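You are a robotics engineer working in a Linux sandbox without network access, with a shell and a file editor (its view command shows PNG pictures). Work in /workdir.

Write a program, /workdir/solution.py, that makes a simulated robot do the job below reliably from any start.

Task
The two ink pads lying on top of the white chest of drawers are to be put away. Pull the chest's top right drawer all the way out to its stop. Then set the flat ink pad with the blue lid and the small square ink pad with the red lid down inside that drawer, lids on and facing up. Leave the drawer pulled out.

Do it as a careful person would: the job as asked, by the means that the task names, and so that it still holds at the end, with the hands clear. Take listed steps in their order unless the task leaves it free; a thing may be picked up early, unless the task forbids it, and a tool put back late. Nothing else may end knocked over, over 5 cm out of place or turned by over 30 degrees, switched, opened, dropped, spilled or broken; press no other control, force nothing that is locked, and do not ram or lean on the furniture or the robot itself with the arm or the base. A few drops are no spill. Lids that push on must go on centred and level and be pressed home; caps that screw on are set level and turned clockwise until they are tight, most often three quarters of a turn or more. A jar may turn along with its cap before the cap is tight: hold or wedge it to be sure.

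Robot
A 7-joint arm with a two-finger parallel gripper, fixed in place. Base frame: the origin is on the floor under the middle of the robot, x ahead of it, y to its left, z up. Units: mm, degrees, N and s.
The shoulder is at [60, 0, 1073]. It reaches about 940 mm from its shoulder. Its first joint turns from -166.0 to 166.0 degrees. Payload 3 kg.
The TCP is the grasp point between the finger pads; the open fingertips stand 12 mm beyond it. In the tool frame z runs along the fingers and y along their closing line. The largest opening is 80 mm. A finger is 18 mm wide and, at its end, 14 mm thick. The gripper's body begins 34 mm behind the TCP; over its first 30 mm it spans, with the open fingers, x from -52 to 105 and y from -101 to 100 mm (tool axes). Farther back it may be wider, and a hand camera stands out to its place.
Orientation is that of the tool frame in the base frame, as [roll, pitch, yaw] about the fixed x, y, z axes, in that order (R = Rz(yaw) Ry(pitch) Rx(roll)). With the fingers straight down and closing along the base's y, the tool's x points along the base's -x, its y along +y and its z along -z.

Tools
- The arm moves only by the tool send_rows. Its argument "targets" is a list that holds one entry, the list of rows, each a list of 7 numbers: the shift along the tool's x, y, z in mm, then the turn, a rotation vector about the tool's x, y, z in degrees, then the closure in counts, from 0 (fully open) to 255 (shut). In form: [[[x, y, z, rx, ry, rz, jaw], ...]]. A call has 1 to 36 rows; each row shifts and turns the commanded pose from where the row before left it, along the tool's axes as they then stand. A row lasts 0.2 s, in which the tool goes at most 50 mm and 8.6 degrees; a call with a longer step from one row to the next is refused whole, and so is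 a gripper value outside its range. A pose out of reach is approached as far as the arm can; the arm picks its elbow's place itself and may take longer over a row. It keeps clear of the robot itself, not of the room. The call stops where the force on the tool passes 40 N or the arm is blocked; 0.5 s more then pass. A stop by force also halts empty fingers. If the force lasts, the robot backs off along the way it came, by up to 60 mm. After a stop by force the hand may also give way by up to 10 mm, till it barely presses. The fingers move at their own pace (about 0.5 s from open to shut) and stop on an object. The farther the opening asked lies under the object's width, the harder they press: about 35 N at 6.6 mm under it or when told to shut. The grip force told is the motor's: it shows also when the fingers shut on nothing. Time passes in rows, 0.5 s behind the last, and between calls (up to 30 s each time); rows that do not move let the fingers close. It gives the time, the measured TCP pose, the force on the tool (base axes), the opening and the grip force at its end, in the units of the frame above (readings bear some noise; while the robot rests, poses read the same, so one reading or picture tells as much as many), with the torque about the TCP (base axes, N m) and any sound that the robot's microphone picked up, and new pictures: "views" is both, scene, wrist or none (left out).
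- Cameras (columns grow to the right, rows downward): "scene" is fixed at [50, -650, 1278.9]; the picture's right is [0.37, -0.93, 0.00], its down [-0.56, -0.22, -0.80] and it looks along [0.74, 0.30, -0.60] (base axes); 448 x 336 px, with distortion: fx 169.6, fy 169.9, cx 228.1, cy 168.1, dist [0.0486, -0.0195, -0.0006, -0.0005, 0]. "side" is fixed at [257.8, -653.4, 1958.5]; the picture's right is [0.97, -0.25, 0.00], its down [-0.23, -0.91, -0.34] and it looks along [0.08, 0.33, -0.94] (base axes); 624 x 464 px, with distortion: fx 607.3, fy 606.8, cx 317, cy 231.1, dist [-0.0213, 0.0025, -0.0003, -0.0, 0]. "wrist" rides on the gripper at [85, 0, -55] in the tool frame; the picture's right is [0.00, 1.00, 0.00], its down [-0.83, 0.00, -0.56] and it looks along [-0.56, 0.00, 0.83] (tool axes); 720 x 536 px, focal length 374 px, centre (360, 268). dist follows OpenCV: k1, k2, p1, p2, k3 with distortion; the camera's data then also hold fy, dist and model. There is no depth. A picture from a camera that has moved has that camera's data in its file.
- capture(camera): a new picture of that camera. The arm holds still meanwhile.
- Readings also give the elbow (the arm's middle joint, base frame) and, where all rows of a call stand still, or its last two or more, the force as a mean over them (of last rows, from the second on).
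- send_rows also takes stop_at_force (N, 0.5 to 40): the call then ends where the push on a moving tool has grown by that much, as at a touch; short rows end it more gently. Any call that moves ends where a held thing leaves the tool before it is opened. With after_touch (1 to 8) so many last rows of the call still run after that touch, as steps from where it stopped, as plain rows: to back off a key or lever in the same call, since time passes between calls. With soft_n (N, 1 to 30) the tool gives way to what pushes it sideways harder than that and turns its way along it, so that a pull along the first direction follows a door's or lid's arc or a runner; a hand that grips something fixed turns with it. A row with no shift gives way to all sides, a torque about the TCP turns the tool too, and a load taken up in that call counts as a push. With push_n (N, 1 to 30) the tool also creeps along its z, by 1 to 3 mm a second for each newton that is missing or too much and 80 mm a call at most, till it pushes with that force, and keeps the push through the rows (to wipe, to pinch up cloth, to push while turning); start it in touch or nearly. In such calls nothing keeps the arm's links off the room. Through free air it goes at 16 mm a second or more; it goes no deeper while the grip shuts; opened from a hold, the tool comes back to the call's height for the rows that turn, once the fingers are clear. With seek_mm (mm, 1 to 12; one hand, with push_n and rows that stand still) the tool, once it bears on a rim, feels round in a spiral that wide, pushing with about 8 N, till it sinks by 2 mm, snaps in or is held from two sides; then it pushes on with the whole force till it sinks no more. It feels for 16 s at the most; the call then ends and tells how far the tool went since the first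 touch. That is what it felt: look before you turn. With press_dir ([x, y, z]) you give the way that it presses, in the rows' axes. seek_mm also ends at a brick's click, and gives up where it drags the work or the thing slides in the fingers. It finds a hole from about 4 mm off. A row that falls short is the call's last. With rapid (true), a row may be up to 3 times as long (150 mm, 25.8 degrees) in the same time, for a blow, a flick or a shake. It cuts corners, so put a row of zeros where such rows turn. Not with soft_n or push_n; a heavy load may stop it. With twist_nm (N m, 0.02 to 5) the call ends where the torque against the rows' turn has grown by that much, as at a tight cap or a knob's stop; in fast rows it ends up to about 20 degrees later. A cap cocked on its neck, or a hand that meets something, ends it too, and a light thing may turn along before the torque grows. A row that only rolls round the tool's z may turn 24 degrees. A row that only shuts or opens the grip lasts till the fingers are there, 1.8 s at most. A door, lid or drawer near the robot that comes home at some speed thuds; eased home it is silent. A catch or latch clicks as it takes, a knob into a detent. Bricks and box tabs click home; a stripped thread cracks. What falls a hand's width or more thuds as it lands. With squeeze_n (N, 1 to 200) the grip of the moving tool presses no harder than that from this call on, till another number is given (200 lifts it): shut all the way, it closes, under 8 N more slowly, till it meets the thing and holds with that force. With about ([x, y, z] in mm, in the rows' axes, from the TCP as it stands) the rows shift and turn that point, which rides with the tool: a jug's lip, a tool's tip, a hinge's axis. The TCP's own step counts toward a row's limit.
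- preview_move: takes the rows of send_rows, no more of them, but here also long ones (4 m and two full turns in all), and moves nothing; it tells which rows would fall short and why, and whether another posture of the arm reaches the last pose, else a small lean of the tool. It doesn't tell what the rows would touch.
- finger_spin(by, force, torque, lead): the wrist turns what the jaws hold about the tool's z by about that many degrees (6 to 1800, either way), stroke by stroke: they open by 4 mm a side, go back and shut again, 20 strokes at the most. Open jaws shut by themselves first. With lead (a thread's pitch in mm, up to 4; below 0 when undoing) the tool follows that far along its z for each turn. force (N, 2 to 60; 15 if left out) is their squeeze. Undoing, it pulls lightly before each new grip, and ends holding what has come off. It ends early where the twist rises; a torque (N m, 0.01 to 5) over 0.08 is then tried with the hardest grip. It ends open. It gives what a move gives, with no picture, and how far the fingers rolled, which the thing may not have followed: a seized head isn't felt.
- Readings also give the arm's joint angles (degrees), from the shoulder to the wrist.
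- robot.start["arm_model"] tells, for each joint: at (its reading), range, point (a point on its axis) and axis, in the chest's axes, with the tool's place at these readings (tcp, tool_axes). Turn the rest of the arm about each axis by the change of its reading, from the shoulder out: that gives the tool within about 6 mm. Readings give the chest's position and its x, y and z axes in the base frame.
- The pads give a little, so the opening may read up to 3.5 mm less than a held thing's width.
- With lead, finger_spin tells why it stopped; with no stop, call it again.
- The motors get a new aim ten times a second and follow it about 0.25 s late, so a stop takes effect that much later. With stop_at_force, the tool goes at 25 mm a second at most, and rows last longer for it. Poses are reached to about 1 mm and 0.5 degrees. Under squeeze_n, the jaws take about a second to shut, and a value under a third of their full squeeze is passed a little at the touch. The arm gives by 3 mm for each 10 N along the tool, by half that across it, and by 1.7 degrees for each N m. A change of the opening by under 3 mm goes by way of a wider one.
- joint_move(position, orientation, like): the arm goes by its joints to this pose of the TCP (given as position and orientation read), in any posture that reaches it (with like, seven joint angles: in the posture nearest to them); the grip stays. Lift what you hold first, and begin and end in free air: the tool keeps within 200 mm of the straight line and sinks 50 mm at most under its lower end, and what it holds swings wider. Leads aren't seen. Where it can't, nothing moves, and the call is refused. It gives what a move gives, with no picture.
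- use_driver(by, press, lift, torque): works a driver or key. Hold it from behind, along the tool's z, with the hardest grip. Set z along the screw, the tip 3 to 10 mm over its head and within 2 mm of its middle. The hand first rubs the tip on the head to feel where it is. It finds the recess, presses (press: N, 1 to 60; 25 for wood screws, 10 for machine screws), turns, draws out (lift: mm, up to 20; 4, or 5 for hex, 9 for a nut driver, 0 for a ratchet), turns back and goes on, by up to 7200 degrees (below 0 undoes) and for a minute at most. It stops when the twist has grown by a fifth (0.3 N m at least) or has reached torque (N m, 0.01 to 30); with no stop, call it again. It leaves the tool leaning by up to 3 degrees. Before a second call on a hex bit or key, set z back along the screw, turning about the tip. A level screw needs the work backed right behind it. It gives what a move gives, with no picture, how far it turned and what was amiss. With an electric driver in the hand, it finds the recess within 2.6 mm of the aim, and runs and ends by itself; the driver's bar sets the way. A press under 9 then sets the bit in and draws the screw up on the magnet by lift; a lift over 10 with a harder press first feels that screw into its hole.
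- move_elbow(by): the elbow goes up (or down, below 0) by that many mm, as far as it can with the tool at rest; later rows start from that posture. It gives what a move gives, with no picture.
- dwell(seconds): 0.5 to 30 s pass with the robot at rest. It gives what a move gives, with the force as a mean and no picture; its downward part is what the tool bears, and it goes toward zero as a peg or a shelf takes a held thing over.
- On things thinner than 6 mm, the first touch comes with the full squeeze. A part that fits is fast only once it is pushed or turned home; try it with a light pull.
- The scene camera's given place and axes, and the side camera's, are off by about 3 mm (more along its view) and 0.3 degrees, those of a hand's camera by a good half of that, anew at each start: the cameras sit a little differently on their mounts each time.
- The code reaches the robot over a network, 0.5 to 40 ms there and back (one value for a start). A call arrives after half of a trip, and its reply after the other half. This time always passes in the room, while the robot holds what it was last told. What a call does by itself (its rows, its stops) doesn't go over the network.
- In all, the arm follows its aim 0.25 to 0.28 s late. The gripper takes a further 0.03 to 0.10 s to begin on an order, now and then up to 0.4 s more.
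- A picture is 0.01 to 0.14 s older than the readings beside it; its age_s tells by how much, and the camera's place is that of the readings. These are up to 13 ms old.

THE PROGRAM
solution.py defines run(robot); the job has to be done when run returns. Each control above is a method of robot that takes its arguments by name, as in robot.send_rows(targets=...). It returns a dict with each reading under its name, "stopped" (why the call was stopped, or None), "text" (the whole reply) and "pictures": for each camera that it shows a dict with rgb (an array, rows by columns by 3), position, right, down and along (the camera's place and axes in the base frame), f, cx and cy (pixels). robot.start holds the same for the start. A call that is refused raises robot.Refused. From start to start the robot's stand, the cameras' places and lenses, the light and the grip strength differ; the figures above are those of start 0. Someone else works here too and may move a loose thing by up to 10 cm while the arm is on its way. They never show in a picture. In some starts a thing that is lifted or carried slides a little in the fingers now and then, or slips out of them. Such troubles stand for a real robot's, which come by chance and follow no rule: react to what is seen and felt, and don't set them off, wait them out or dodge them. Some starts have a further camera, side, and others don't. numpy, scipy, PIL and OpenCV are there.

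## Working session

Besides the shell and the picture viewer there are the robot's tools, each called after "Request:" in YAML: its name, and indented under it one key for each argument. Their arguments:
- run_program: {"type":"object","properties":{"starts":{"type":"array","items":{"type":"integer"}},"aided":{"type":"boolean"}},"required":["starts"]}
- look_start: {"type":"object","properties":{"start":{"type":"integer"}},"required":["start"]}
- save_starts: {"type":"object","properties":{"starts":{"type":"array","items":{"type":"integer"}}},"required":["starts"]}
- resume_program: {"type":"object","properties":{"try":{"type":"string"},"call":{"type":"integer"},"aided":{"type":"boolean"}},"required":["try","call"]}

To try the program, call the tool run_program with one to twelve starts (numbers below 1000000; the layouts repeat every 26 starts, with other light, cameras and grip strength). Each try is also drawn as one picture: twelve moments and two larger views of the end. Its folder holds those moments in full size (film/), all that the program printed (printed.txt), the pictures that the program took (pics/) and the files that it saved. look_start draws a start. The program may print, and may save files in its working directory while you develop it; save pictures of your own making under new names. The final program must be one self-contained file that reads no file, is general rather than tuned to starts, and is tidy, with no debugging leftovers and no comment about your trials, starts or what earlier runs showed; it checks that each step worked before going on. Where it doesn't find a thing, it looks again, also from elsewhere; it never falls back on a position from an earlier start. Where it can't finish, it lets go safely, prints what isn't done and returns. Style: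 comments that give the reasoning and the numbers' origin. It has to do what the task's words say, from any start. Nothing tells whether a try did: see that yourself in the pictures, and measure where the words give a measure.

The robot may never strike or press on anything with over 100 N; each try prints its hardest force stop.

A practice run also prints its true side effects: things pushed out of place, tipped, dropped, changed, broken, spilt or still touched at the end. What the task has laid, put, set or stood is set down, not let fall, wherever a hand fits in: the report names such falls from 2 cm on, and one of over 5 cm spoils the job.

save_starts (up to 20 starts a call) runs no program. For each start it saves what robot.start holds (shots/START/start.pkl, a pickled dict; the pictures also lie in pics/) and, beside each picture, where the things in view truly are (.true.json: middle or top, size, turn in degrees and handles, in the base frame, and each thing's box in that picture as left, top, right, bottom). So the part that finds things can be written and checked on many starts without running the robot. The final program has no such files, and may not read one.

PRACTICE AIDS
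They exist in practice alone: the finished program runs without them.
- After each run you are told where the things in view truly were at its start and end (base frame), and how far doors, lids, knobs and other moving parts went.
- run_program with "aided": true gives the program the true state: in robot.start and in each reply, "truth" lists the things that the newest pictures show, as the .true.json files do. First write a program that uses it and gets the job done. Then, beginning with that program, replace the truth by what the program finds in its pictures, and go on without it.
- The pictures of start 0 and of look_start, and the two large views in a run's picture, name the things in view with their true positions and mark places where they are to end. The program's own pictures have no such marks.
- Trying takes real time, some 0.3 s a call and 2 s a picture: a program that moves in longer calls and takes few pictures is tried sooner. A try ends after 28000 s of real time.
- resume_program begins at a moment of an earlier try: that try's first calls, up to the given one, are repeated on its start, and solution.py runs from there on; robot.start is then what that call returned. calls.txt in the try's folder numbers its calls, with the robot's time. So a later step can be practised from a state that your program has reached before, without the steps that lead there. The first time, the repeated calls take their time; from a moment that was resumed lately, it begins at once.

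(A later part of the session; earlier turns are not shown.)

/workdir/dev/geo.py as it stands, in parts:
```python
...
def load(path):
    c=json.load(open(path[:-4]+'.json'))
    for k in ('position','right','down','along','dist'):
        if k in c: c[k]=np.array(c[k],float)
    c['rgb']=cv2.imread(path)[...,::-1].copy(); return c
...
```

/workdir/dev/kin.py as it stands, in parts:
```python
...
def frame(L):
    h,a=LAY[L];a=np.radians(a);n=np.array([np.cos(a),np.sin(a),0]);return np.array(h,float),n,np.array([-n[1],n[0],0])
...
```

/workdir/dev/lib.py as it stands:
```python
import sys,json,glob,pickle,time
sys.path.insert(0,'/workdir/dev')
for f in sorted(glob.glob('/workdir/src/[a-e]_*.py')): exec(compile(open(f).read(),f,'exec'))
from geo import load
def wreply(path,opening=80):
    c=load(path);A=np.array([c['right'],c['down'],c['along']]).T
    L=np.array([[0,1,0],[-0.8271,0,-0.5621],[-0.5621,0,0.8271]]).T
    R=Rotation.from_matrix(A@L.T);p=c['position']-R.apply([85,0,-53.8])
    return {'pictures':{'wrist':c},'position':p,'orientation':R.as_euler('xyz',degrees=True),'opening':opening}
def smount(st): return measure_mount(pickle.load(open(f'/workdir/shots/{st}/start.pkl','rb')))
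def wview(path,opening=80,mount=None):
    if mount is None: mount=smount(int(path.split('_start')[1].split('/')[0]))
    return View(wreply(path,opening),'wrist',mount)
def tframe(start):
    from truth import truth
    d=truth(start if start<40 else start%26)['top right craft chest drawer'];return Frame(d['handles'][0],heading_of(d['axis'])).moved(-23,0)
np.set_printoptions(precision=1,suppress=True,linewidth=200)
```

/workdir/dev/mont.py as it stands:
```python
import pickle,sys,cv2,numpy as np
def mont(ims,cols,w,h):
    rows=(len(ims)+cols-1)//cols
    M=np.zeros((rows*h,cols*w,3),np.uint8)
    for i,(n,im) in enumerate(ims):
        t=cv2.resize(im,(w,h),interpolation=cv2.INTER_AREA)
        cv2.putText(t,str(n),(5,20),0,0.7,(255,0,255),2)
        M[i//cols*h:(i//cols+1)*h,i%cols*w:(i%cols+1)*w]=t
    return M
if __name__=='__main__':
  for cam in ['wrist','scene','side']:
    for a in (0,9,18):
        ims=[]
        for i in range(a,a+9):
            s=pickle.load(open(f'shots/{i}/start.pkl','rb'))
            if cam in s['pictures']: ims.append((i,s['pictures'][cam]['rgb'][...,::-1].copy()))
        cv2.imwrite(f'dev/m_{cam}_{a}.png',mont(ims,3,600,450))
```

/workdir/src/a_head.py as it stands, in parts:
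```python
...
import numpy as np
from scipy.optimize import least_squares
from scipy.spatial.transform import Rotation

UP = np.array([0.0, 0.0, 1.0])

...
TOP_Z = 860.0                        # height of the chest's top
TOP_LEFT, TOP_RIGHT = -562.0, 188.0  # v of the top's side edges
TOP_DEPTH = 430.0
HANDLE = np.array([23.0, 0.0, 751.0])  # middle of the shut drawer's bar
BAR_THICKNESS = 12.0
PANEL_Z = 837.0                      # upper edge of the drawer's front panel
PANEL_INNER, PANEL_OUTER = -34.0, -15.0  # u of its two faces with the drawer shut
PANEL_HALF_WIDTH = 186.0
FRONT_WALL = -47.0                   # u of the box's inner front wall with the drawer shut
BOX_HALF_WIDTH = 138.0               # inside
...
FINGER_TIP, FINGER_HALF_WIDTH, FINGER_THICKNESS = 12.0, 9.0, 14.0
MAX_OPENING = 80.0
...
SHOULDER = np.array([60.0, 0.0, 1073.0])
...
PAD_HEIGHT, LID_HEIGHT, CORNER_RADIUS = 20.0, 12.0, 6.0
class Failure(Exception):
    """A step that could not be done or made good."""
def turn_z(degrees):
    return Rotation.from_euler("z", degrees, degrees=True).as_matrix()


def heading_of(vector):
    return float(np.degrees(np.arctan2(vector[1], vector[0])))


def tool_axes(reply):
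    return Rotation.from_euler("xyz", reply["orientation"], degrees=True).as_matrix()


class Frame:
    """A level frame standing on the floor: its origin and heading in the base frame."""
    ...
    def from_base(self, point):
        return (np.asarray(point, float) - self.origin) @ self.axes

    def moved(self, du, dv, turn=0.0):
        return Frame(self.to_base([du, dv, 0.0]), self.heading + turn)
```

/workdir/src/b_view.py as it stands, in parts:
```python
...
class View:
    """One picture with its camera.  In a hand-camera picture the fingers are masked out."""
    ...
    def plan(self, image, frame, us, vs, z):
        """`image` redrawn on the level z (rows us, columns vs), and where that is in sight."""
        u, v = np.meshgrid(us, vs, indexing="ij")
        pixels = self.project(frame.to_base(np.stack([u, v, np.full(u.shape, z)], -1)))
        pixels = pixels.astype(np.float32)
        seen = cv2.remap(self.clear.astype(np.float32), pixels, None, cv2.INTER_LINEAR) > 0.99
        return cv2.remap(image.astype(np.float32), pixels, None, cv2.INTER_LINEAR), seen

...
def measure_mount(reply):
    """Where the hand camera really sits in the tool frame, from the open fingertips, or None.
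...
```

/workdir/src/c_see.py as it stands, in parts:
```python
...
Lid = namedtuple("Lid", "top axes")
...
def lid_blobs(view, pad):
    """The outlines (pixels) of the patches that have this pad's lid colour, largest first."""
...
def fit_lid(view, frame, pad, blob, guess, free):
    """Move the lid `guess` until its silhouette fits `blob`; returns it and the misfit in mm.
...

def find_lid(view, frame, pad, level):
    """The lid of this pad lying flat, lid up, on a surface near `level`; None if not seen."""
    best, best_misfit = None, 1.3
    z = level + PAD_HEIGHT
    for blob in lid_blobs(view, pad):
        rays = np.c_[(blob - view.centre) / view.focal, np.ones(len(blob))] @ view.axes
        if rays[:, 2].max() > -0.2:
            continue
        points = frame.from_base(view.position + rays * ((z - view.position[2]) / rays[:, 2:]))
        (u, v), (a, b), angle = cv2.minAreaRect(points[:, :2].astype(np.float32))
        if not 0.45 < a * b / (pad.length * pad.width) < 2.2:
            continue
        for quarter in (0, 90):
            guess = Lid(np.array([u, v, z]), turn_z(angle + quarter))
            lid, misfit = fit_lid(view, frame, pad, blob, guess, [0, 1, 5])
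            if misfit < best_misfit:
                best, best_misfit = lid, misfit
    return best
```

```bash
cd /workdir && cat dev/t2.py dev/t3.py dev/kin.py dev/truth.py dev/geo.py dev/show.py; cat solution.py | tail -30; ls runs runs/*/pics | head -120; nproc
```

```text
import pickle,sys,time,numpy as np
sys.path.insert(0,'/workdir/dev')
from truth import truth
exec(open('/workdir/src/a_head.py').read()+open('/workdir/src/b_view.py').read())
for i in range(int(sys.argv[1]),int(sys.argv[2])):
    s=pickle.load(open(f'/workdir/shots/{i}/start.pkl','rb'))
    d=truth(i)['top right craft chest drawer'];T=Frame(d['handles'][0],heading_of(d['axis'])).moved(-23,0)
    out=[]
    for cams in (['scene','wrist'],['scene','wrist','side']):
        t=time.time();f=search_chest([View(s,c) for c in cams if c in s['pictures']])
        out+=[np.round(T.from_base(f.origin)[:2]),round((f.heading-T.heading+180)%360-180)]
    print(i,*out,round(time.time()-t,1),flush=True)
exec(open('/workdir/dev/lib.py').read())
for run,st,ks in [('003_start2',2,[1,2,3]),('004_start2',2,[1,14,15,22,24,25,27]),('004_start7',7,[1,14,15,22]),('005_start7',7,[26,35,36,47,48,49]),('006_start7',7,[62,72])]:
    T=tframe(st)
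    for k in ks:
        f=f'/workdir/runs/{run}/pics/{k:03d}_wrist.png'
        try: v=wview(f,{15:0,26:30,72:52}.get(k,80))
        except FileNotFoundError: continue
        a=align_front(v,T.moved(12,-15,2));b=a and align_side(v,a)
        o=[a and (round(T.from_base(a.origin)[0],1),round(a.heading-T.heading,2)), b and round(T.from_base(b.origin)[1],1),drawer_travel(v,T)]
        for pad in (BLUE,RED):
            for lv in (TOP_Z,FLOOR_Z):
                l=find_lid(v,T,pad,lv)
                if l:
                    m=min((fit_lid(v,T,pad,b,l,[0,1,2,5]) for b in lid_blobs(v,pad)),key=lambda t:t[1]+np.linalg.norm(t[0].top-l.top)/20)
                    o+=[pad.name[:3],l.top,round(heading_of(l.axes[:,0])%90,1),'z',round(m[0].top[2],1),round(m[1],2)]
        print(run,k,*[tuple(map(float,x)) if isinstance(x,tuple) else x for x in o])
import numpy as np,pickle
from scipy.spatial.transform import Rotation as Rot
s=pickle.load(open('/workdir/shots/0/start.pkl','rb'))
M=s['arm_model']; C=np.array(s['chest position'])
AT=np.array(M['at']);AX=np.array(M['axis']);AX/=np.linalg.norm(AX,axis=1)[:,None];PT=np.array(M['point'])+C;RG=np.array(M['range'])
TCP=np.array(M['tcp'])+C; TR=Rot.from_matrix(np.array(M['tool_axes']).T).as_matrix()
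def rod(a,t):
    K=np.array([[0,-a[2],a[1]],[a[2],0,-a[0]],[-a[1],a[0],0]]);return np.eye(3)+np.sin(t)*K+(1-np.cos(t))*K@K
def fk(q):
    R=np.eye(3);t=np.zeros(3);ax=[];pt=[]
    for i in range(7):
        ax.append(R@AX[i]);pt.append(R@PT[i]+t)
        Q=rod(AX[i],np.radians(q[i]-AT[i]))
        t=t+R@(PT[i]-Q@PT[i]);R=R@Q
    return R@TCP+t,R@TR,np.array(ax),np.array(pt)
def ik(p,R,q,it=60,null=0.3):
    q=np.array(q,float);mid=RG.mean(1);half=(RG[:,1]-RG[:,0])/2
    for k in range(it):
        P,Q,ax,pt=fk(q)
        e=np.r_[(p-P)/300,Rot.from_matrix(R@Q.T).as_rotvec()]
        J=np.vstack([np.cross(ax,P-pt).T/300,ax.T])
        Ji=J.T@np.linalg.inv(J@J.T+1e-3*np.eye(6))
        d=Ji@e
        if k<it-8: d+=(np.eye(7)-Ji@J)@(-null*((q-mid)/half)**5)
        d*=min(1,0.3/np.abs(d).max()) if np.abs(d).max()>0 else 1
        q=np.clip(q+np.degrees(d),RG[:,0],RG[:,1])
    P,Q,_,_=fk(q)
    return q,np.linalg.norm(p-P)+300*Rot.from_matrix(R@Q.T).magnitude()
def margin(q): return np.minimum(q-RG[:,0],RG[:,1]-q).min()
LAY={'A':([357,-547,751],135),'B':([582,463,751],-135),'C':([639,-84,751],180),'D':([546,428,751],-135),'E':([476,499,751],-135),'F':([617,428,751],-135)}
def frame(L):
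    h,a=LAY[L];a=np.radians(a);n=np.array([np.cos(a),np.sin(a),0]);return np.array(h,float),n,np.array([-n[1],n[0],0])
def grip(n,r,al,ps,sg):
    al,ps=np.radians([al,ps]);up=np.array([0,0,1.])
    y=(np.cos(al)*up-np.sin(al)*n)*sg;d=-np.cos(al)*n-np.sin(al)*up
    z=np.cos(ps)*d-np.sin(ps)*r   # ps>0: comes from the right
    return np.c_[np.cross(y,z),y,z]
if __name__=='__main__':
    for i in (1,3,31):
        t=pickle.load(open(f'/workdir/shots/{i}/start.pkl','rb'));P,Q,_,pt=fk(t['joint angles']);print(P,t['position'],t['joint angles'],pt[3],t['elbow'])
    np.set_printoptions(precision=0,suppress=True,linewidth=200)
    rng=np.random.default_rng(0)
    for L in 'CB':
      h,n,r=frame(L)
      for al,ps in [(20,0),(20,30),(10,45),(20,-30)]:
        for sg in (1,-1):
            R=grip(n,r,al,ps,sg);best=[]
            for k in range(8):
                q0=np.array([np.degrees(np.arctan2(h[1],h[0]))+rng.uniform(-40,40),10,rng.uniform(-40,40),130,rng.uniform(-150,150),60,rng.uniform(-150,60)])
                q,e=ik(h,R,q0)
                if e>2: continue
                qs=[q]
                for d in (50,100,150):
                    q,e=ik(h+d*n,R,q,30); qs.append(q)
                    if e>2:break
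                else: best.append((min(map(margin,qs)),qs))
            best.sort(key=lambda b:-b[0])
            print(L,al,ps,sg,'cam r=%.1f'%(R[:,0]@r),[(round(b[0]),b[1][0],b[1][-1]) for b in best[:1]])
import json,glob,numpy as np
def truth(i):
    T={}
    for f in sorted(glob.glob(f'/workdir/shots/{i}/pics/*.true.json')):
        for t in json.load(open(f))['things']:
            T.setdefault(t['name'],t)
    return T
if __name__=='__main__':
  names=set()
  for i in range(40):
    T=truth(i); names|=set(T)
    d=T.get('top right craft chest drawer')
    if d is None: print(i,'no drawer',list(T)); continue
    n=np.array(d['axis']); n/=np.linalg.norm(n); h=np.array(d['handles'][0]); r=np.array([-n[1],n[0],0])
    s=f"{i:2d} h={h} ang={np.degrees(np.arctan2(n[1],n[0])):.0f} c={((np.array(d['centre'])-h)@n):.0f},{d['centre'][2]-h[2]:.0f} trav={d['shut_open'][1]} now={d['now']}"
    for k in ['blue ink pad','red ink cube']:
        if k in T:
            t=T[k]; c=np.array(t['centre'])-h
            s+=f" | {k[:3]} n={c@n:.0f} r={c@r:.0f} z={t['foot_top_z']} yaw={(t['yaw']-np.degrees(np.arctan2(n[1],n[0]))+180)%360-180:.0f} {t['size']}"
    print(s)
  print(names)
import numpy as np,json,cv2
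def load(path):
    c=json.load(open(path[:-4]+'.json'))
    for k in ('position','right','down','along','dist'):
        if k in c: c[k]=np.array(c[k],float)
    c['rgb']=cv2.imread(path)[...,::-1].copy(); return c
def proj(c,P):
    d=np.asarray(P,float)-c['position'];z=d@c['along'];x=d@c['right']/z;y=d@c['down']/z
    if 'dist' in c:
        k1,k2,p1,p2,k3=c['dist'];r2=x*x+y*y;g=1+k1*r2+k2*r2**2+k3*r2**3
        x,y=x*g+2*p1*x*y+p2*(r2+2*x*x),y*g+p1*(r2+2*y*y)+2*p2*x*y
    return np.stack([c['cx']+c['f']*x,c['cy']+c.get('fy',c['f'])*y],-1)
def ortho(c,o,a,b,ar,br,res):
    A,B=np.meshgrid(np.arange(ar[0],ar[1],res),np.arange(br[0],br[1],res))
    uv=proj(c,o+A[...,None]*a+B[...,None]*b).astype(np.float32)
    return cv2.remap(c['rgb'],uv[...,0]-.5,uv[...,1]-.5,cv2.INTER_LINEAR)
def grid(im,ar,br,res,st):
    im=im[...,::-1].copy()
    for a in range(-(-ar[0]//st)*st,ar[1],st):
        x=int((a-ar[0])/res);cv2.line(im,(x,0),(x,8),(255,0,255),1);cv2.putText(im,str(a),(x-12,20),0,0.35,(255,0,255))
        for b in range(-(-br[0]//st)*st,br[1],st): cv2.circle(im,(x,int((b-br[0])/res)),1,(255,0,255),-1)
    for b in range(-(-br[0]//st)*st,br[1],st):
        y=int((b-br[0])/res);cv2.putText(im,str(b),(2,y+4),0,0.35,(255,0,255))
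    return im
import sys,cv2,os
sys.path.insert(0,'/workdir/dev')
from mont import mont
# show.py out cols width files...
out,cols,w=sys.argv[1],int(sys.argv[2]),int(sys.argv[3])
ims=[(os.path.basename(os.path.dirname(os.path.dirname(f)))[:3]+':'+os.path.basename(f)[:-4],cv2.imread(f)) for f in sys.argv[4:]]
cv2.imwrite(out,mont(ims,cols,w,int(w*536/720)))
def tell(A,h,n,r,*names):
    for t in A.last['truth']:
        if any(k in t['name'] for k in names):
            c=np.array(t['centre'])-h; print('   ',t['name'],round(c@n,1),round(c@r,1),t['centre'][2],t.get('yaw'),t.get('tilt'))
def run(robot):
    h,n,r=truthframe(robot); A=Arm(robot)
    W=lambda a,b,z: h+a*n+b*r+(z-h[2])*UP
    T=lambda *k: tell(A,h,n,r,*(k or ('blue','red')))
    J=lambda mm: int(round(255*(1-mm/80)))
    R=down(-n)
    # lid only
    A.go([(W(205,-15,725),R)],step=5)
    A.grip(255)
    A.go([(W(205,-15,740),R)],step=5,views='wrist');T('blue')
    A.go([(W(205,-15,715),R)],step=2,stop_at_force=3,views='wrist');T('blue')
    A.grip(0)
    A.go([(W(205,-15,745),R),(W(205,25,745),R)],step=10)
    A.go([(W(205,25,720),R)],step=2,stop_at_force=3)
    A.grip(0,3,push_n=5);A.cp=A.p
    A.go([(A.cp-50*r,R)],step=4,push_n=5,views='wrist');T('blue')
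    A.go([(A.cp+20*UP,R),(W(200,0,930),R),(W(-81,-104,930),R)],step=30,views='wrist');T('red')
    A.jaw=J(58)
    A.go([(W(-81,-104,895),R)],step=15)
    A.go([(W(-81,-104,874.5),R)],stop_at_force=5,step=5)
    A.grip(255,views='wrist');T('red')
    A.go([(W(-81,-104,905),R)],step=15,views='wrist');T('red')
    A.go([(W(-81,0,905),R),(W(200,15,905),R),(W(200,15,750),R)],step=30,views='wrist');T('red')
    A.go([(W(200,15,705),None)],step=3,stop_at_force=3,views='wrist');T('red')
    A.grip(J(52))
    A.go([(A.cp+35*UP,None),(W(200,0,900),None)],step=20,views='both');T()
runs:
003_start2
004_start2
004_start7
005_start7
006_start7

runs/003_start2/pics:
000_scene.json
000_scene.png
000_side.json
000_side.png
000_wrist.json
000_wrist.png
001_scene.json
001_scene.png
001_wrist.json
001_wrist.png
002_wrist.json
002_wrist.png
003_wrist.json
003_wrist.png
004_wrist.json
004_wrist.png
005_wrist.json
005_wrist.png
009_scene.json
009_scene.png
009_wrist.json
009_wrist.png
010_scene.json
010_scene.png
010_wrist.json
010_wrist.png
011_side.json
011_side.png

runs/004_start2/pics:
000_scene.json
000_scene.png
000_side.json
000_side.png
000_wrist.json
000_wrist.png
001_wrist.json
001_wrist.png
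002_wrist.json
002_wrist.png
004_wrist.json
004_wrist.png
006_wrist.json
006_wrist.png
007_wrist.json
007_wrist.png
014_wrist.json
014_wrist.png
015_wrist.json
015_wrist.png
022_scene.json
022_scene.png
022_wrist.json
022_wrist.png
023_wrist.json
023_wrist.png
024_wrist.json
024_wrist.png
025_wrist.json
025_wrist.png
027_wrist.json
027_wrist.png
028_side.json
028_side.png

runs/004_start7/pics:
000_scene.json
000_scene.png
000_side.json
000_side.png
000_wrist.json
000_wrist.png
001_wrist.json
001_wrist.png
002_wrist.json
002_wrist.png
004_wrist.json
004_wrist.png
006_wrist.json
006_wrist.png
007_wrist.json
007_wrist.png
014_wrist.json
014_wrist.png
015_wrist.json
015_wrist.png
022_scene.json
022_scene.png
022_wrist.json
022_wrist.png
023_wrist.json
023_wrist.png
024_wrist.json
024_wrist.png
025_wrist.json
025_wrist.png
027_wrist.json
027_wrist.png
028_side.json
028_side.png

runs/005_start7/pics:
024_wrist.json
024_wrist.png
026_wrist.json
026_wrist.png
028_wrist.json
028_wrist.png
031_wrist.json
031_wrist.png
032_wrist.json
032_wrist.png
2
```

View /workdir/start0/pics/000_side.png

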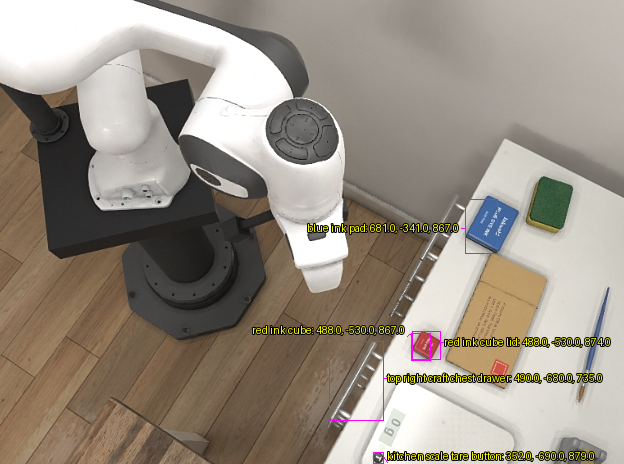

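```bash
cd /workdir && time python3 dev/t2.py 0 20
```

```text
0 [-8. -2.] 0 [-8. -2.] 0 2.5
1 [ 2. -2.] 0 [-3. -2.] 0 2.7
2 [ 2. 13.] 0 [2. 8.] 0 2.3
3 [-8. 14.] 0 [-8.  9.] 0 2.5
4 [-3. -2.] 0 [-3. -2.] 0 2.4
5 [ 25. 217.] -9 [ 2. -7.] 0 1.9
6 [ 2. 13.] 0 [2. 8.] 0 2.2
7 [-8.  8.] 0 [-8.  8.] 0 1.8
8 [2. 8.] 0 [-3.  8.] 0 1.8
9 [-33.   3.] 0 [-3.  3.] 0 1.8
10 [-3.  8.] 0 [-3.  8.] 0 2.4
11 [ 7. 23.] 0 [ 2. 13.] 0 2.4
12 [-3. -2.] 0 [-3. -2.] 0 1.9
13 [-8.  8.] 0 [-8.  8.] 0 2.4
14 [-3.  3.] 0 [-3.  3.] 0 2.4
15 [-8.  8.] 0 [-8.  8.] 0 2.5
16 [-8.  3.] 0 [-3.  3.] 0 2.5
17 [-3. 13.] 0 [-3.  8.] 0 2.5
18 [-8.  3.] 0 [-8. -2.] 0 2.3
19 [-3.  4.] 0 [-3.  4.] 0 2.2
real	1m20.882s
user	1m18.366s
sys	0m2.964s
```

```bash
cd /workdir && python3 dev/t2.py 20 40; python3 dev/show.py dev/v.png 2 700 shots/5/pics/000_scene.png shots/5/pics/000_wrist.png shots/9/pics/000_scene.png shots/9/pics/000_wrist.png; ls shots/5/pics
```

```text
20 [-8.  3.] 0 [-8.  3.] 0 2.6
21 [2. 3.] 0 [2. 3.] 0 2.5
22 [-8.  8.] 0 [-8.  3.] 0 2.5
23 [-8. -2.] 0 [-8. -2.] 0 2.4
24 [-3.  8.] 0 [-3.  3.] 0 2.5
25 [ 2. 23.] 0 [2. 8.] 0 2.5
26 [-8.  8.] 0 [-8.  8.] 0 2.6
27 [ 2. 13.] 0 [-3.  8.] 0 2.6
28 [2. 8.] 0 [2. 8.] 0 2.5
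29 [-13.  -7.] 0 [-8.  3.] 0 2.3
30 [-8. -2.] 0 [-8.  3.] 0 1.8
31 [17.  3.] 0 [2. 3.] 0 1.8
32 [2. 8.] 0 [2. 8.] 0 1.8
33 [-3.  8.] 0 [-3.  8.] 0 2.0
34 [-3.  3.] 0 [-3.  3.] 0 1.8
35 [2. 8.] 0 [2. 8.] 0 1.7
36 [-8.  3.] 0 [-8.  3.] 0 1.7
37 [7. 8.] 0 [-3.  8.] 0 1.8
38 [-3. 13.] 0 [-3.  8.] 0 1.7
39 [-8.  3.] 0 [-8.  3.] 0 1.7
000_scene.json
000_scene.png
000_scene.true.json
000_side.json
000_side.png
000_side.true.json
000_wrist.json
000_wrist.png
000_wrist.true.json
```

View /workdir/dev/v.png

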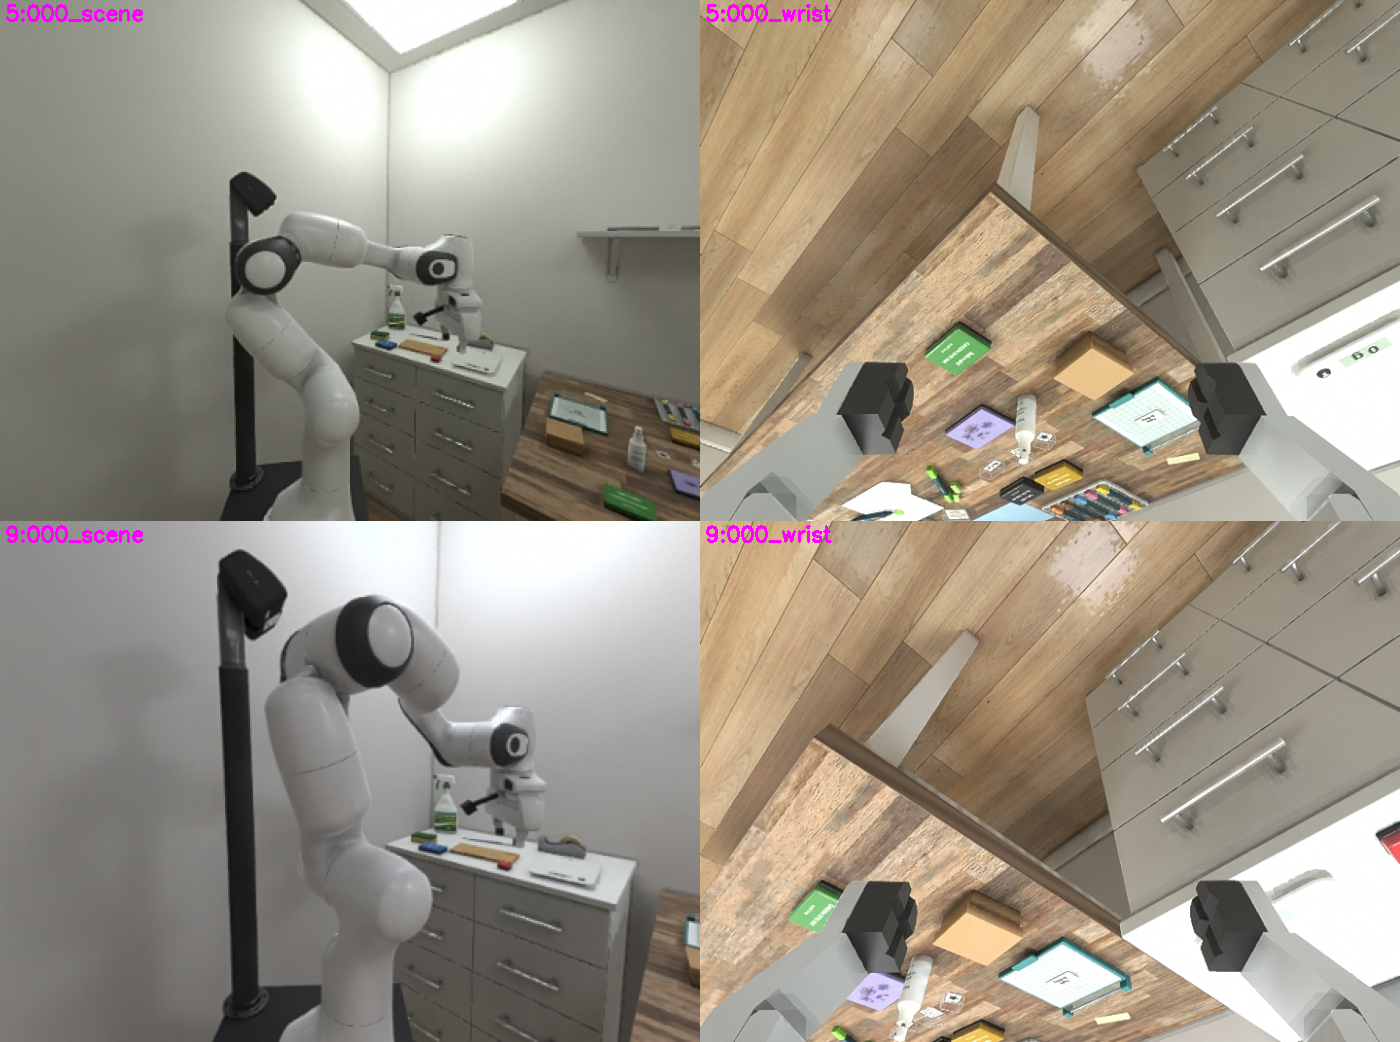

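```bash
cd /workdir && ls runs/005_start7/pics runs/006_start7/pics | grep wrist.png | tr '\n' ' '; python3 dev/show.py dev/v.png 3 520 runs/004_start2/pics/{001,022,023,024}_wrist.png runs/004_start7/pics/{001,022}_wrist.png runs/005_start7/pics/{035,047}_wrist.png runs/006_start7/pics/072_wrist.png; head -c 1500 runs/004_start2/calls.txt
```

```text
024_wrist.png 026_wrist.png 028_wrist.png 031_wrist.png 032_wrist.png 035_wrist.png 036_wrist.png 039_wrist.png 040_wrist.png 042_wrist.png 044_wrist.png 046_wrist.png 047_wrist.png 048_wrist.png 049_wrist.png 049_wrist.png 053_wrist.png 054_wrist.png 061_wrist.png 062_wrist.png 066_wrist.png 067_wrist.png 068_wrist.png 070_wrist.png 072_wrist.png 1 2.2 s send_rows
2 4.4 s send_rows
3 4.4 s preview_move
4 8.6 s send_rows
5 11.2 s send_rows
6 12.4 s send_rows
7 13.3 s send_rows
8 15.3 s send_rows
9 19.7 s send_rows
10 21.3 s send_rows
11 26.2 s send_rows
12 27.6 s send_rows
13 31.2 s send_rows
14 41.4 s send_rows
15 42.5 s send_rows
16 44.7 s send_rows
17 46.1 s send_rows
18 47.4 s send_rows
19 50.1 s send_rows
20 51.1 s send_rows
21 53.3 s send_rows
22 53.3 s capture
```

View /workdir/dev/v.png

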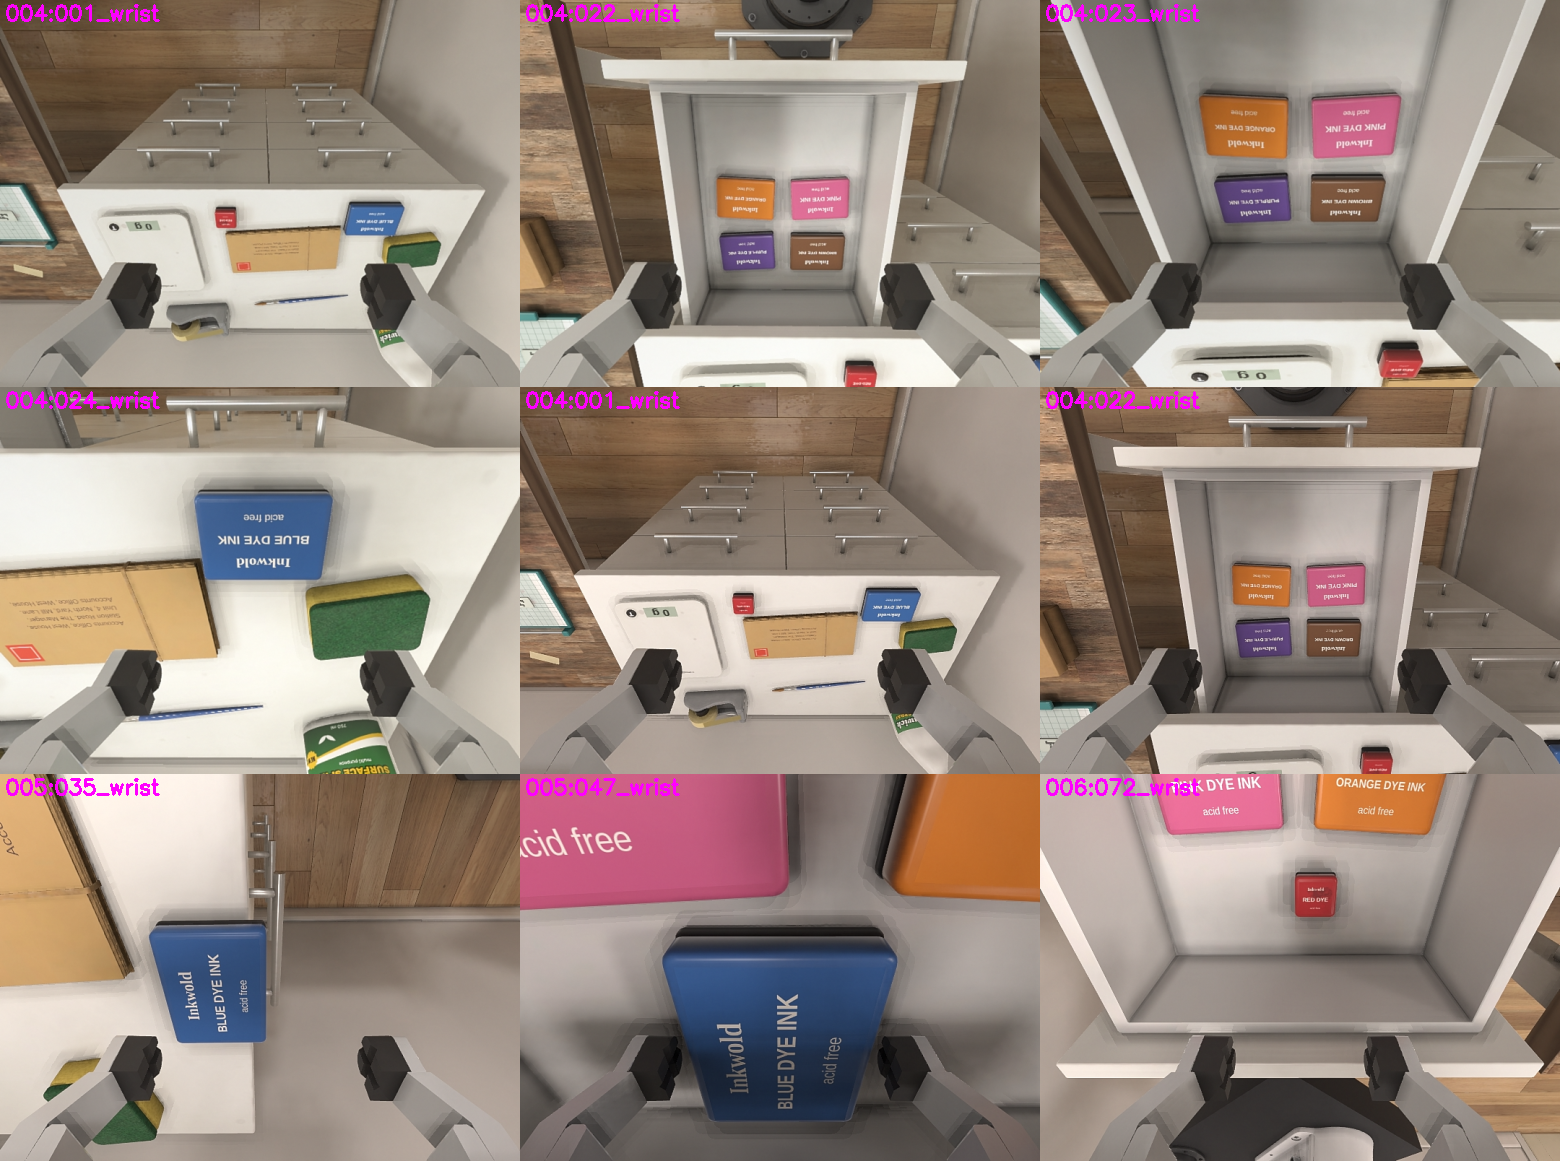

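```bash
cd /workdir && python3 - <<'EOF'
import re
s=open('src/a_head.py').read()
s=s.replace("""from scipy.optimize import least_squares
""","""from scipy.optimize import least_squares
from scipy.sparse import diags
from scipy.sparse.csgraph import dijkstra
""")
s=s.replace("-562.0, 188.0","-560.0, 191.0").replace("[23.0, 0.0, 751.0]","[24.5, 0.0, 751.0]").replace("-34.0, -15.0","-33.0, -14.0").replace("FRONT_WALL = -47.0","FRONT_WALL = -46.0")
open('src/a_head.py','w').write(s)

s=open('src/c_see.py').read()
i=s.index("def find_lid")
s=s[:i]+'''def find_lid(view, frame, pad, level):
    """The lid of this pad, facing up on the surface at `level` or on a low thing; else None."""
    best, best_misfit = None, 1.3
    z = level + PAD_HEIGHT
    for blob in lid_blobs(view, pad):
        rays = np.c_[(blob - view.centre) / view.focal, np.ones(len(blob))] @ view.axes
        if rays[:, 2].max() > -0.2:
            continue
        points = frame.from_base(view.position + rays * ((z - view.position[2]) / rays[:, 2:]))
        (u, v), (a, b), angle = cv2.minAreaRect(points[:, :2].astype(np.float32))
        if not 0.45 < a * b / (pad.length * pad.width) < 2.5:
            continue
        # The height follows from the size in the picture, to about 4 % of the distance.
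        doubt = 0.04 * (view.position[2] - z)
        for quarter in (0, 90):
            guess = Lid(np.array([u, v, z]), turn_z(angle + quarter))
            lid, misfit = fit_lid(view, frame, pad, blob, guess, [0, 1, 2, 5])
            if abs(lid.top[2] - z) < doubt:
                lid, misfit = fit_lid(view, frame, pad, blob, guess, [0, 1, 5])
            if misfit < best_misfit and -doubt < lid.top[2] - z < 35:
                best, best_misfit = lid, misfit
    return best


'''
open('src/c_see.py','w').write(s)
s=open('dev/lib.py').read().replace("moved(-23,0)","moved(-HANDLE[0],0)").replace("[a-e]_","[a-f]_")
open('dev/lib.py','w').write(s)
EOF
cat > src/d_plan.py <<'EOF'
# ---------------------------------------------------------------------------------- planning

# Maps cover the front of the top and the open drawer: rows are u, columns are v.
CELL = 2.0
MAP_US, MAP_VS = np.arange(-300, 340, CELL), np.arange(TOP_LEFT, TOP_RIGHT, CELL)
MAP = np.stack(np.meshgrid(MAP_US, MAP_VS, indexing="ij"), -1)
MAP_U, MAP_V = MAP[..., 0], MAP[..., 1]


def cell_of(point):
    return np.unravel_index(np.linalg.norm(MAP - point[:2], axis=-1).argmin(), MAP_U.shape)


def covered(offsets, heading, half_length, half_width):
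    """Which of these offsets (u, v) lie in a rectangle whose length runs along `heading`."""
    local = np.abs(offsets @ turn_z(heading)[:2, :2])
    return (local[..., 0] <= half_length) & (local[..., 1] <= half_width)


def under_pad(offsets, pad, heading, margin=0.0):
    return covered(offsets, heading, pad.length / 2 + margin, pad.width / 2 + margin)


def under_fingers(offsets, pad, heading):
    inner = pad.opening / 2
    return (covered(offsets, heading, FINGER_HALF_WIDTH, inner + FINGER_THICKNESS)
            & ~covered(offsets, heading, FINGER_HALF_WIDTH, inner))


def see_clutter(view, frame, level, surface):
    """Map of the coloured or very dark things on a white or grey `surface` (a mask)."""
    rgb, seen = view.plan(cv2.blur(view.rgb, (3, 3)), frame, MAP_US, MAP_VS, level + 15)
    seen &= surface
    if seen.sum() < 100:
        return np.zeros(seen.shape, bool)
    # The bare surface is the half with the least colour; it gives the camera's colour cast.
    colour = rgb.min(axis=2) / (rgb.max(axis=2) + 1)
    bare = np.median(rgb[seen & (colour >= np.median(colour[seen]))], axis=0)
    rgb /= np.maximum(bare, 1)
    return seen & ((rgb.min(axis=2) < 0.75 * rgb.max(axis=2)) | (rgb.max(axis=2) < 0.25))


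def crowding(clutter, footprint, pad, heading, blur):
    """For every cell, the area (mm^2) of clutter under a footprint centred there.

    The clutter is blurred by `blur` mm, so that coming close to it costs something too.
    """
    span = np.arange(-66, 67, CELL)
    kernel = footprint(np.stack(np.meshgrid(span, span, indexing="ij"), -1), pad, heading)
    blurred = cv2.GaussianBlur(clutter.astype(np.float32), (0, 0), blur / CELL)
    return np.maximum(cv2.filter2D(blurred, -1, kernel.astype(np.float32)), 0) * CELL ** 2


def cheapest_ways(cost, start):
    """Summed cost per mm from the cell `start` to every cell, and each cell's forerunner."""
    columns = cost.shape[1]
    steps = {1: 1.0, columns: 1.0, columns - 1: 2 ** 0.5, columns + 1: 2 ** 0.5}
    flat = cost.ravel()
    graph = diags([(flat[:-k] + flat[k:]) / 2 * length * CELL for k, length in steps.items()],
                  list(steps), format="csr")
    total, before = dijkstra(graph, directed=False, return_predecessors=True,
                             indices=np.ravel_multi_index(start, cost.shape))
    return total.reshape(cost.shape), before


def wrist_turn(point, heading, shoulder):
    """The hand's heading counted from the way to the shoulder: about minus the last joint."""
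    return (heading - heading_of(shoulder - point) + 135) % 360 - 135


def plan_grasp(pad, lid, clutter, allowed, hand_fits, shoulder):
    """The heading to take a pad with, and the way to slide it first (empty if there is no need).

    `allowed` tells where the pad's middle may be, hand_fits(heading, margin) where the hand can
    take it.  Costs are counted in mm of sliding.
    """
    yaw, here = heading_of(lid.axes[:, 0]), cell_of(lid.top)
    clutter = clutter & ~under_pad(MAP - lid.top[:2], pad, yaw, margin=5.0)
    in_the_way = crowding(clutter, under_pad, pad, yaw, 2.0)
    sliding, before = cheapest_ways(1 + in_the_way / 10 + 100 * ~allowed, here)
    best = (np.inf, None, None)
    for heading in yaw + np.arange(0, 360, 90 if pad.length == pad.width else 180):
        turn = wrist_turn(lid.top, heading, shoulder)
        if not WRIST_RANGE[0] < turn < WRIST_RANGE[1]:
            continue
        # A slide costs 60 to begin with, and has to end well inside the hand's range.
        cost = np.where(allowed & hand_fits(heading, 6.0), 60 + sliding + in_the_way / 2, np.inf)
        cost[here] = 0.0 if hand_fits(heading, 0.0)[here] else np.inf
        cost += 3 * crowding(clutter, under_fingers, pad, heading, 2.0) + abs(turn - 180) / 20
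        if cost.min() < best[0]:
            best = (cost.min(), heading, cost.argmin())
    _, heading, cell = best
    if heading is None:
        raise Failure(f"there is no place where the hand can take the {pad.name}")
    way = [cell]
    while before[way[-1]] >= 0:
        way.append(before[way[-1]])
    if len(way) == 1:
        return heading, []
    corners = cv2.approxPolyDP(MAP.reshape(-1, 2)[way[::-1]].astype(np.float32), 3.0, False)
    return heading, list(corners[1:, 0])


EOF
cat > src/e_arm.py <<'EOF'
# ---------------------------------------------------------------------------------- the arm

def pointing_down(heading, lean=0.0):
    """Tool axes with x toward `heading` and the fingers down, swung that way by `lean`."""
    swing = Rotation.from_euler("y", -lean, degrees=True).as_matrix()
    return turn_z(heading) @ swing @ np.diag([1.0, -1.0, -1.0])


class Arm:
    """The robot's controls, with poses given in `frame`."""

    def __init__(self, robot):
        self.robot, self.reply = robot, robot.start
        self.frame = Frame()
        self.mount = measure_mount(robot.start)
        self.jaw = 0

    @property
    def point(self):
        return self.frame.from_base(self.reply["position"])

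    @property
    def axes(self):
        return self.frame.axes.T @ tool_axes(self.reply)

    @property
    def shoulder(self):
        return self.frame.from_base(SHOULDER)

    @property
    def opening(self):
        return self.reply["opening"]

    def look(self):
        self.reply = self.robot.capture(camera="wrist")
        return View(self.reply, "wrist", self.mount)

    def _rows(self, point, axes, step):
        """Rows for a straight line.  The hand turns the way round that its last joint allows."""
        ends = [(self.point, self.axes), (point, self.axes if axes is None else axes)]
        headings = [heading_of(self.shoulder - p) + wrist_turn(p, heading_of(a[:, 0]), self.shoulder)
                    for p, a in ends]
        turn = headings[1] - headings[0]
        first, last = (turn_z(-heading) @ a for heading, (_, a) in zip(headings, ends))
        swing = Rotation.from_matrix(first.T @ last).as_rotvec(degrees=True)
        shift = point - self.point
        count = int(max(np.linalg.norm(shift) / step, (abs(turn) + np.linalg.norm(swing)) / 8)) + 1
        poses = [turn_z(headings[0] + turn * t) @ first
                 @ Rotation.from_rotvec(swing * t, degrees=True).as_matrix()
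                 for t in np.linspace(0, 1, count + 1)]
        return [[*(a.T @ shift / count).tolist(),
                 *Rotation.from_matrix(a.T @ b).as_rotvec(degrees=True).tolist(), self.jaw]
                for a, b in zip(poses, poses[1:])]

    def _go(self, point, axes, step, **options):
        """Send the rows for a straight line; returns why they were stopped, or None."""
        rows = self._rows(np.asarray(point, float), axes, step)
        for first in range(0, len(rows), 36):
            self.reply = self.robot.send_rows(targets=[rows[first:first + 36]], **options)
            if self.reply["stopped"]:
                return self.reply["stopped"]
        return None

    def move(self, point, axes=None, step=40.0, within=6.0):
        """Go through free air, correcting for the arm's sag until it is `within` that many mm."""
        axes = self.axes if axes is None else axes
        for _ in range(3):
            stopped = self._go(point, axes, step)
            if stopped:
                raise Failure(f"a move was stopped: {stopped}")
            miss = np.linalg.norm(self.point - point)
            if miss < within:
                break
        if miss > 15.0:
            raise Failure("a pose was out of reach")

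    def lift(self, height):
        if self.point[2] < height:
            self.move([*self.point[:2], height], step=25.0)

    def feel(self, point, force, step=3.0):
        """Go slowly toward `point`; tells whether the hand met something on the way."""
        return bool(self._go(point, None, step, stop_at_force=force))

    def press(self, force, shift=(0.0, 0.0)):
        """Keep pressing down with this force, at rest or while going by `shift` (u, v)."""
        options = dict(push_n=force, press_dir=(self.axes.T @ -UP).tolist())
        if np.any(shift):
            stopped = self._go(self.point + [*shift, 0.0], None, 4.0, **options)
        else:
            self.reply = self.robot.send_rows(targets=[[[0] * 6 + [self.jaw]] * 4], **options)
            stopped = self.reply["stopped"]
        if stopped:
            raise Failure(f"pressing was stopped: {stopped}")

    def grip(self, opening):
        self.jaw = round(255 * (1 - opening / MAX_OPENING))
        self.reply = self.robot.send_rows(targets=[[[0] * 6 + [self.jaw]]])


EOF
grep -n "capture" -r runs/004_start2/calls.txt | head -3; grep -n "hardest\|stop" runs/006_start7/printed.txt | cut -c1-260 | head; python3 - <<'EOF'
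import pickle
s=pickle.load(open('/workdir/shots/0/start.pkl','rb'));print(s.keys());print(s['text'][:1500]);print(s['arm_model']['range'])
EOF
```

```text
22:22 53.3 s capture
11:go [  8.6 -10.1  -2.2] t 109.2 p [320.9, 360.5, 711.7] F [0.0, -0.4, 0.6] T [0.03, 0.0, 0.03] op 80.0 0.0 q [39.2, 33.8, 8.2, 140.0, -34.4, 7.9, -144.6] stopped in row 11: the force on the tool passed its limit at 40 N (the  {'stops so far', 'stopped in row
13:go [0.2 1.1 0.8] t 113.4 p [459.3, 630.3, 930.8] F [0.1, 0.5, 0.1] T [0.0, 0.0, -0.05] op 80.0 0.2 q [39.1, 47.7, 27.3, 72.6, -22.2, 64.9, -156.8]   {'stops so far'}
16:go [-0.4  1.3 -0.6] t 114.5 p [458.7, 630.5, 894.4] F [-0.8, -0.5, -1.0] T [0.0, 0.0, -0.01] op 58.1 0.0 q [39.3, 50.1, 26.7, 73.7, -23.3, 61.4, -156.1]   {'stops so far'}
17:go [-0.   1.2 -0.2] t 116.1 p [459.1, 630.4, 874.3] F [-0.2, 0.7, 0.0] T [0.0, -0.03, 0.01] op 58.1 0.0 q [39.5, 51.8, 26.2, 73.8, -23.9, 59.7, -155.9]   {'stops so far'}
18:grip t 117.5 p [459.0, 630.4, 874.8] F [0.4, 0.3, -0.4] T [0.02, -0.02, 0.02] op 37.5 37.0 q [39.5, 51.8, 26.2, 73.9, -23.9, 59.7, -155.9]   {'mean force', 'stops so far'}
21:go [ 1.4 -0.2 -0.3] t 118.7 p [460.5, 629.0, 904.7] F [-0.9, -0.7, -0.1] T [-0.01, -0.01, -0.02] op 37.5 37.1 q [38.9, 49.4, 27.1, 73.7, -23.2, 62.3, -156.3]   {'stops so far'}
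24:go [ 0.1  1.2 -0.3] t 123.2 p [344.7, 347.6, 749.7] F [0.1, -0.2, 1.2] T [0.0, 0.03, 0.01] op 37.5 37.0 q [28.7, 27.9, 15.6, 142.0, -34.6, 13.1, -148.5]   {'stops so far', 'heard'}
27:go [ 0.6  0.7 13.1] t 126.3 p [345.2, 347.1, 718.1] F [-0.5, 0.9, -0.5] T [-0.02, -0.01, -0.02] op 37.5 37.4 q [32.8, 33.4, 10.8, 139.4, -38.5, 9.7, -145.2] stopped in row 13: the force on the tool changed by as much as was ask  {'stops so far', 'stopped in
30:grip t 127.3 p [345.4, 346.1, 717.9] F [0.7, -0.2, 0.0] T [0.02, 0.01, -0.01] op 52.6 0.0 q [32.7, 33.3, 10.7, 139.5, -38.5, 9.7, -145.2]   {'mean force', 'stops so far'}
31:go [0.3 0.4 0.6] t 129.8 p [334.3, 357.4, 900.6] F [-0.6, 0.5, -0.1] T [0.02, -0.01, -0.04] op 52.6 0.0 q [11.4, 1.2, 41.0, 146.8, -1.7, 32.2, -171.2]   {'stops so far'}
dict_keys(['stopped', 'text', 'time', 'position', 'orientation', 'force', 'torque', 'opening', 'finger_force', 'joint angles', 'elbow', 'chest position', 'chest axes', 'pictures', 'arm_model'])
time: 0.0
position: [313.8, -369.8, 1161.4]
orientation: [-180.0, 0.0, -180.0]
force: [-0.1, -0.4, 0.2]
torque: [-0.02, 0.01, -0.03]
opening: 80.2
finger_force: 0.0
joint angles: [-1.1, -30.3, -45.1, 125.6, -21.4, 77.7, -37.2]
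elbow: [-48.5, -55.5, 1374.2]
chest position: [0.0, 0.1, 1073.1]
chest axes: [[1.0, 0.0, 0.0], [0.0, 1.0, 0.0], [0.0, 0.0, 1.0]]
[[-164.0, 164.0], [-99.0, 99.0], [-164.0, 164.0], [6.0, 174.0], [-164.0, 164.0], [-33.0, 179.0], [-209.0, 119.0]]
```

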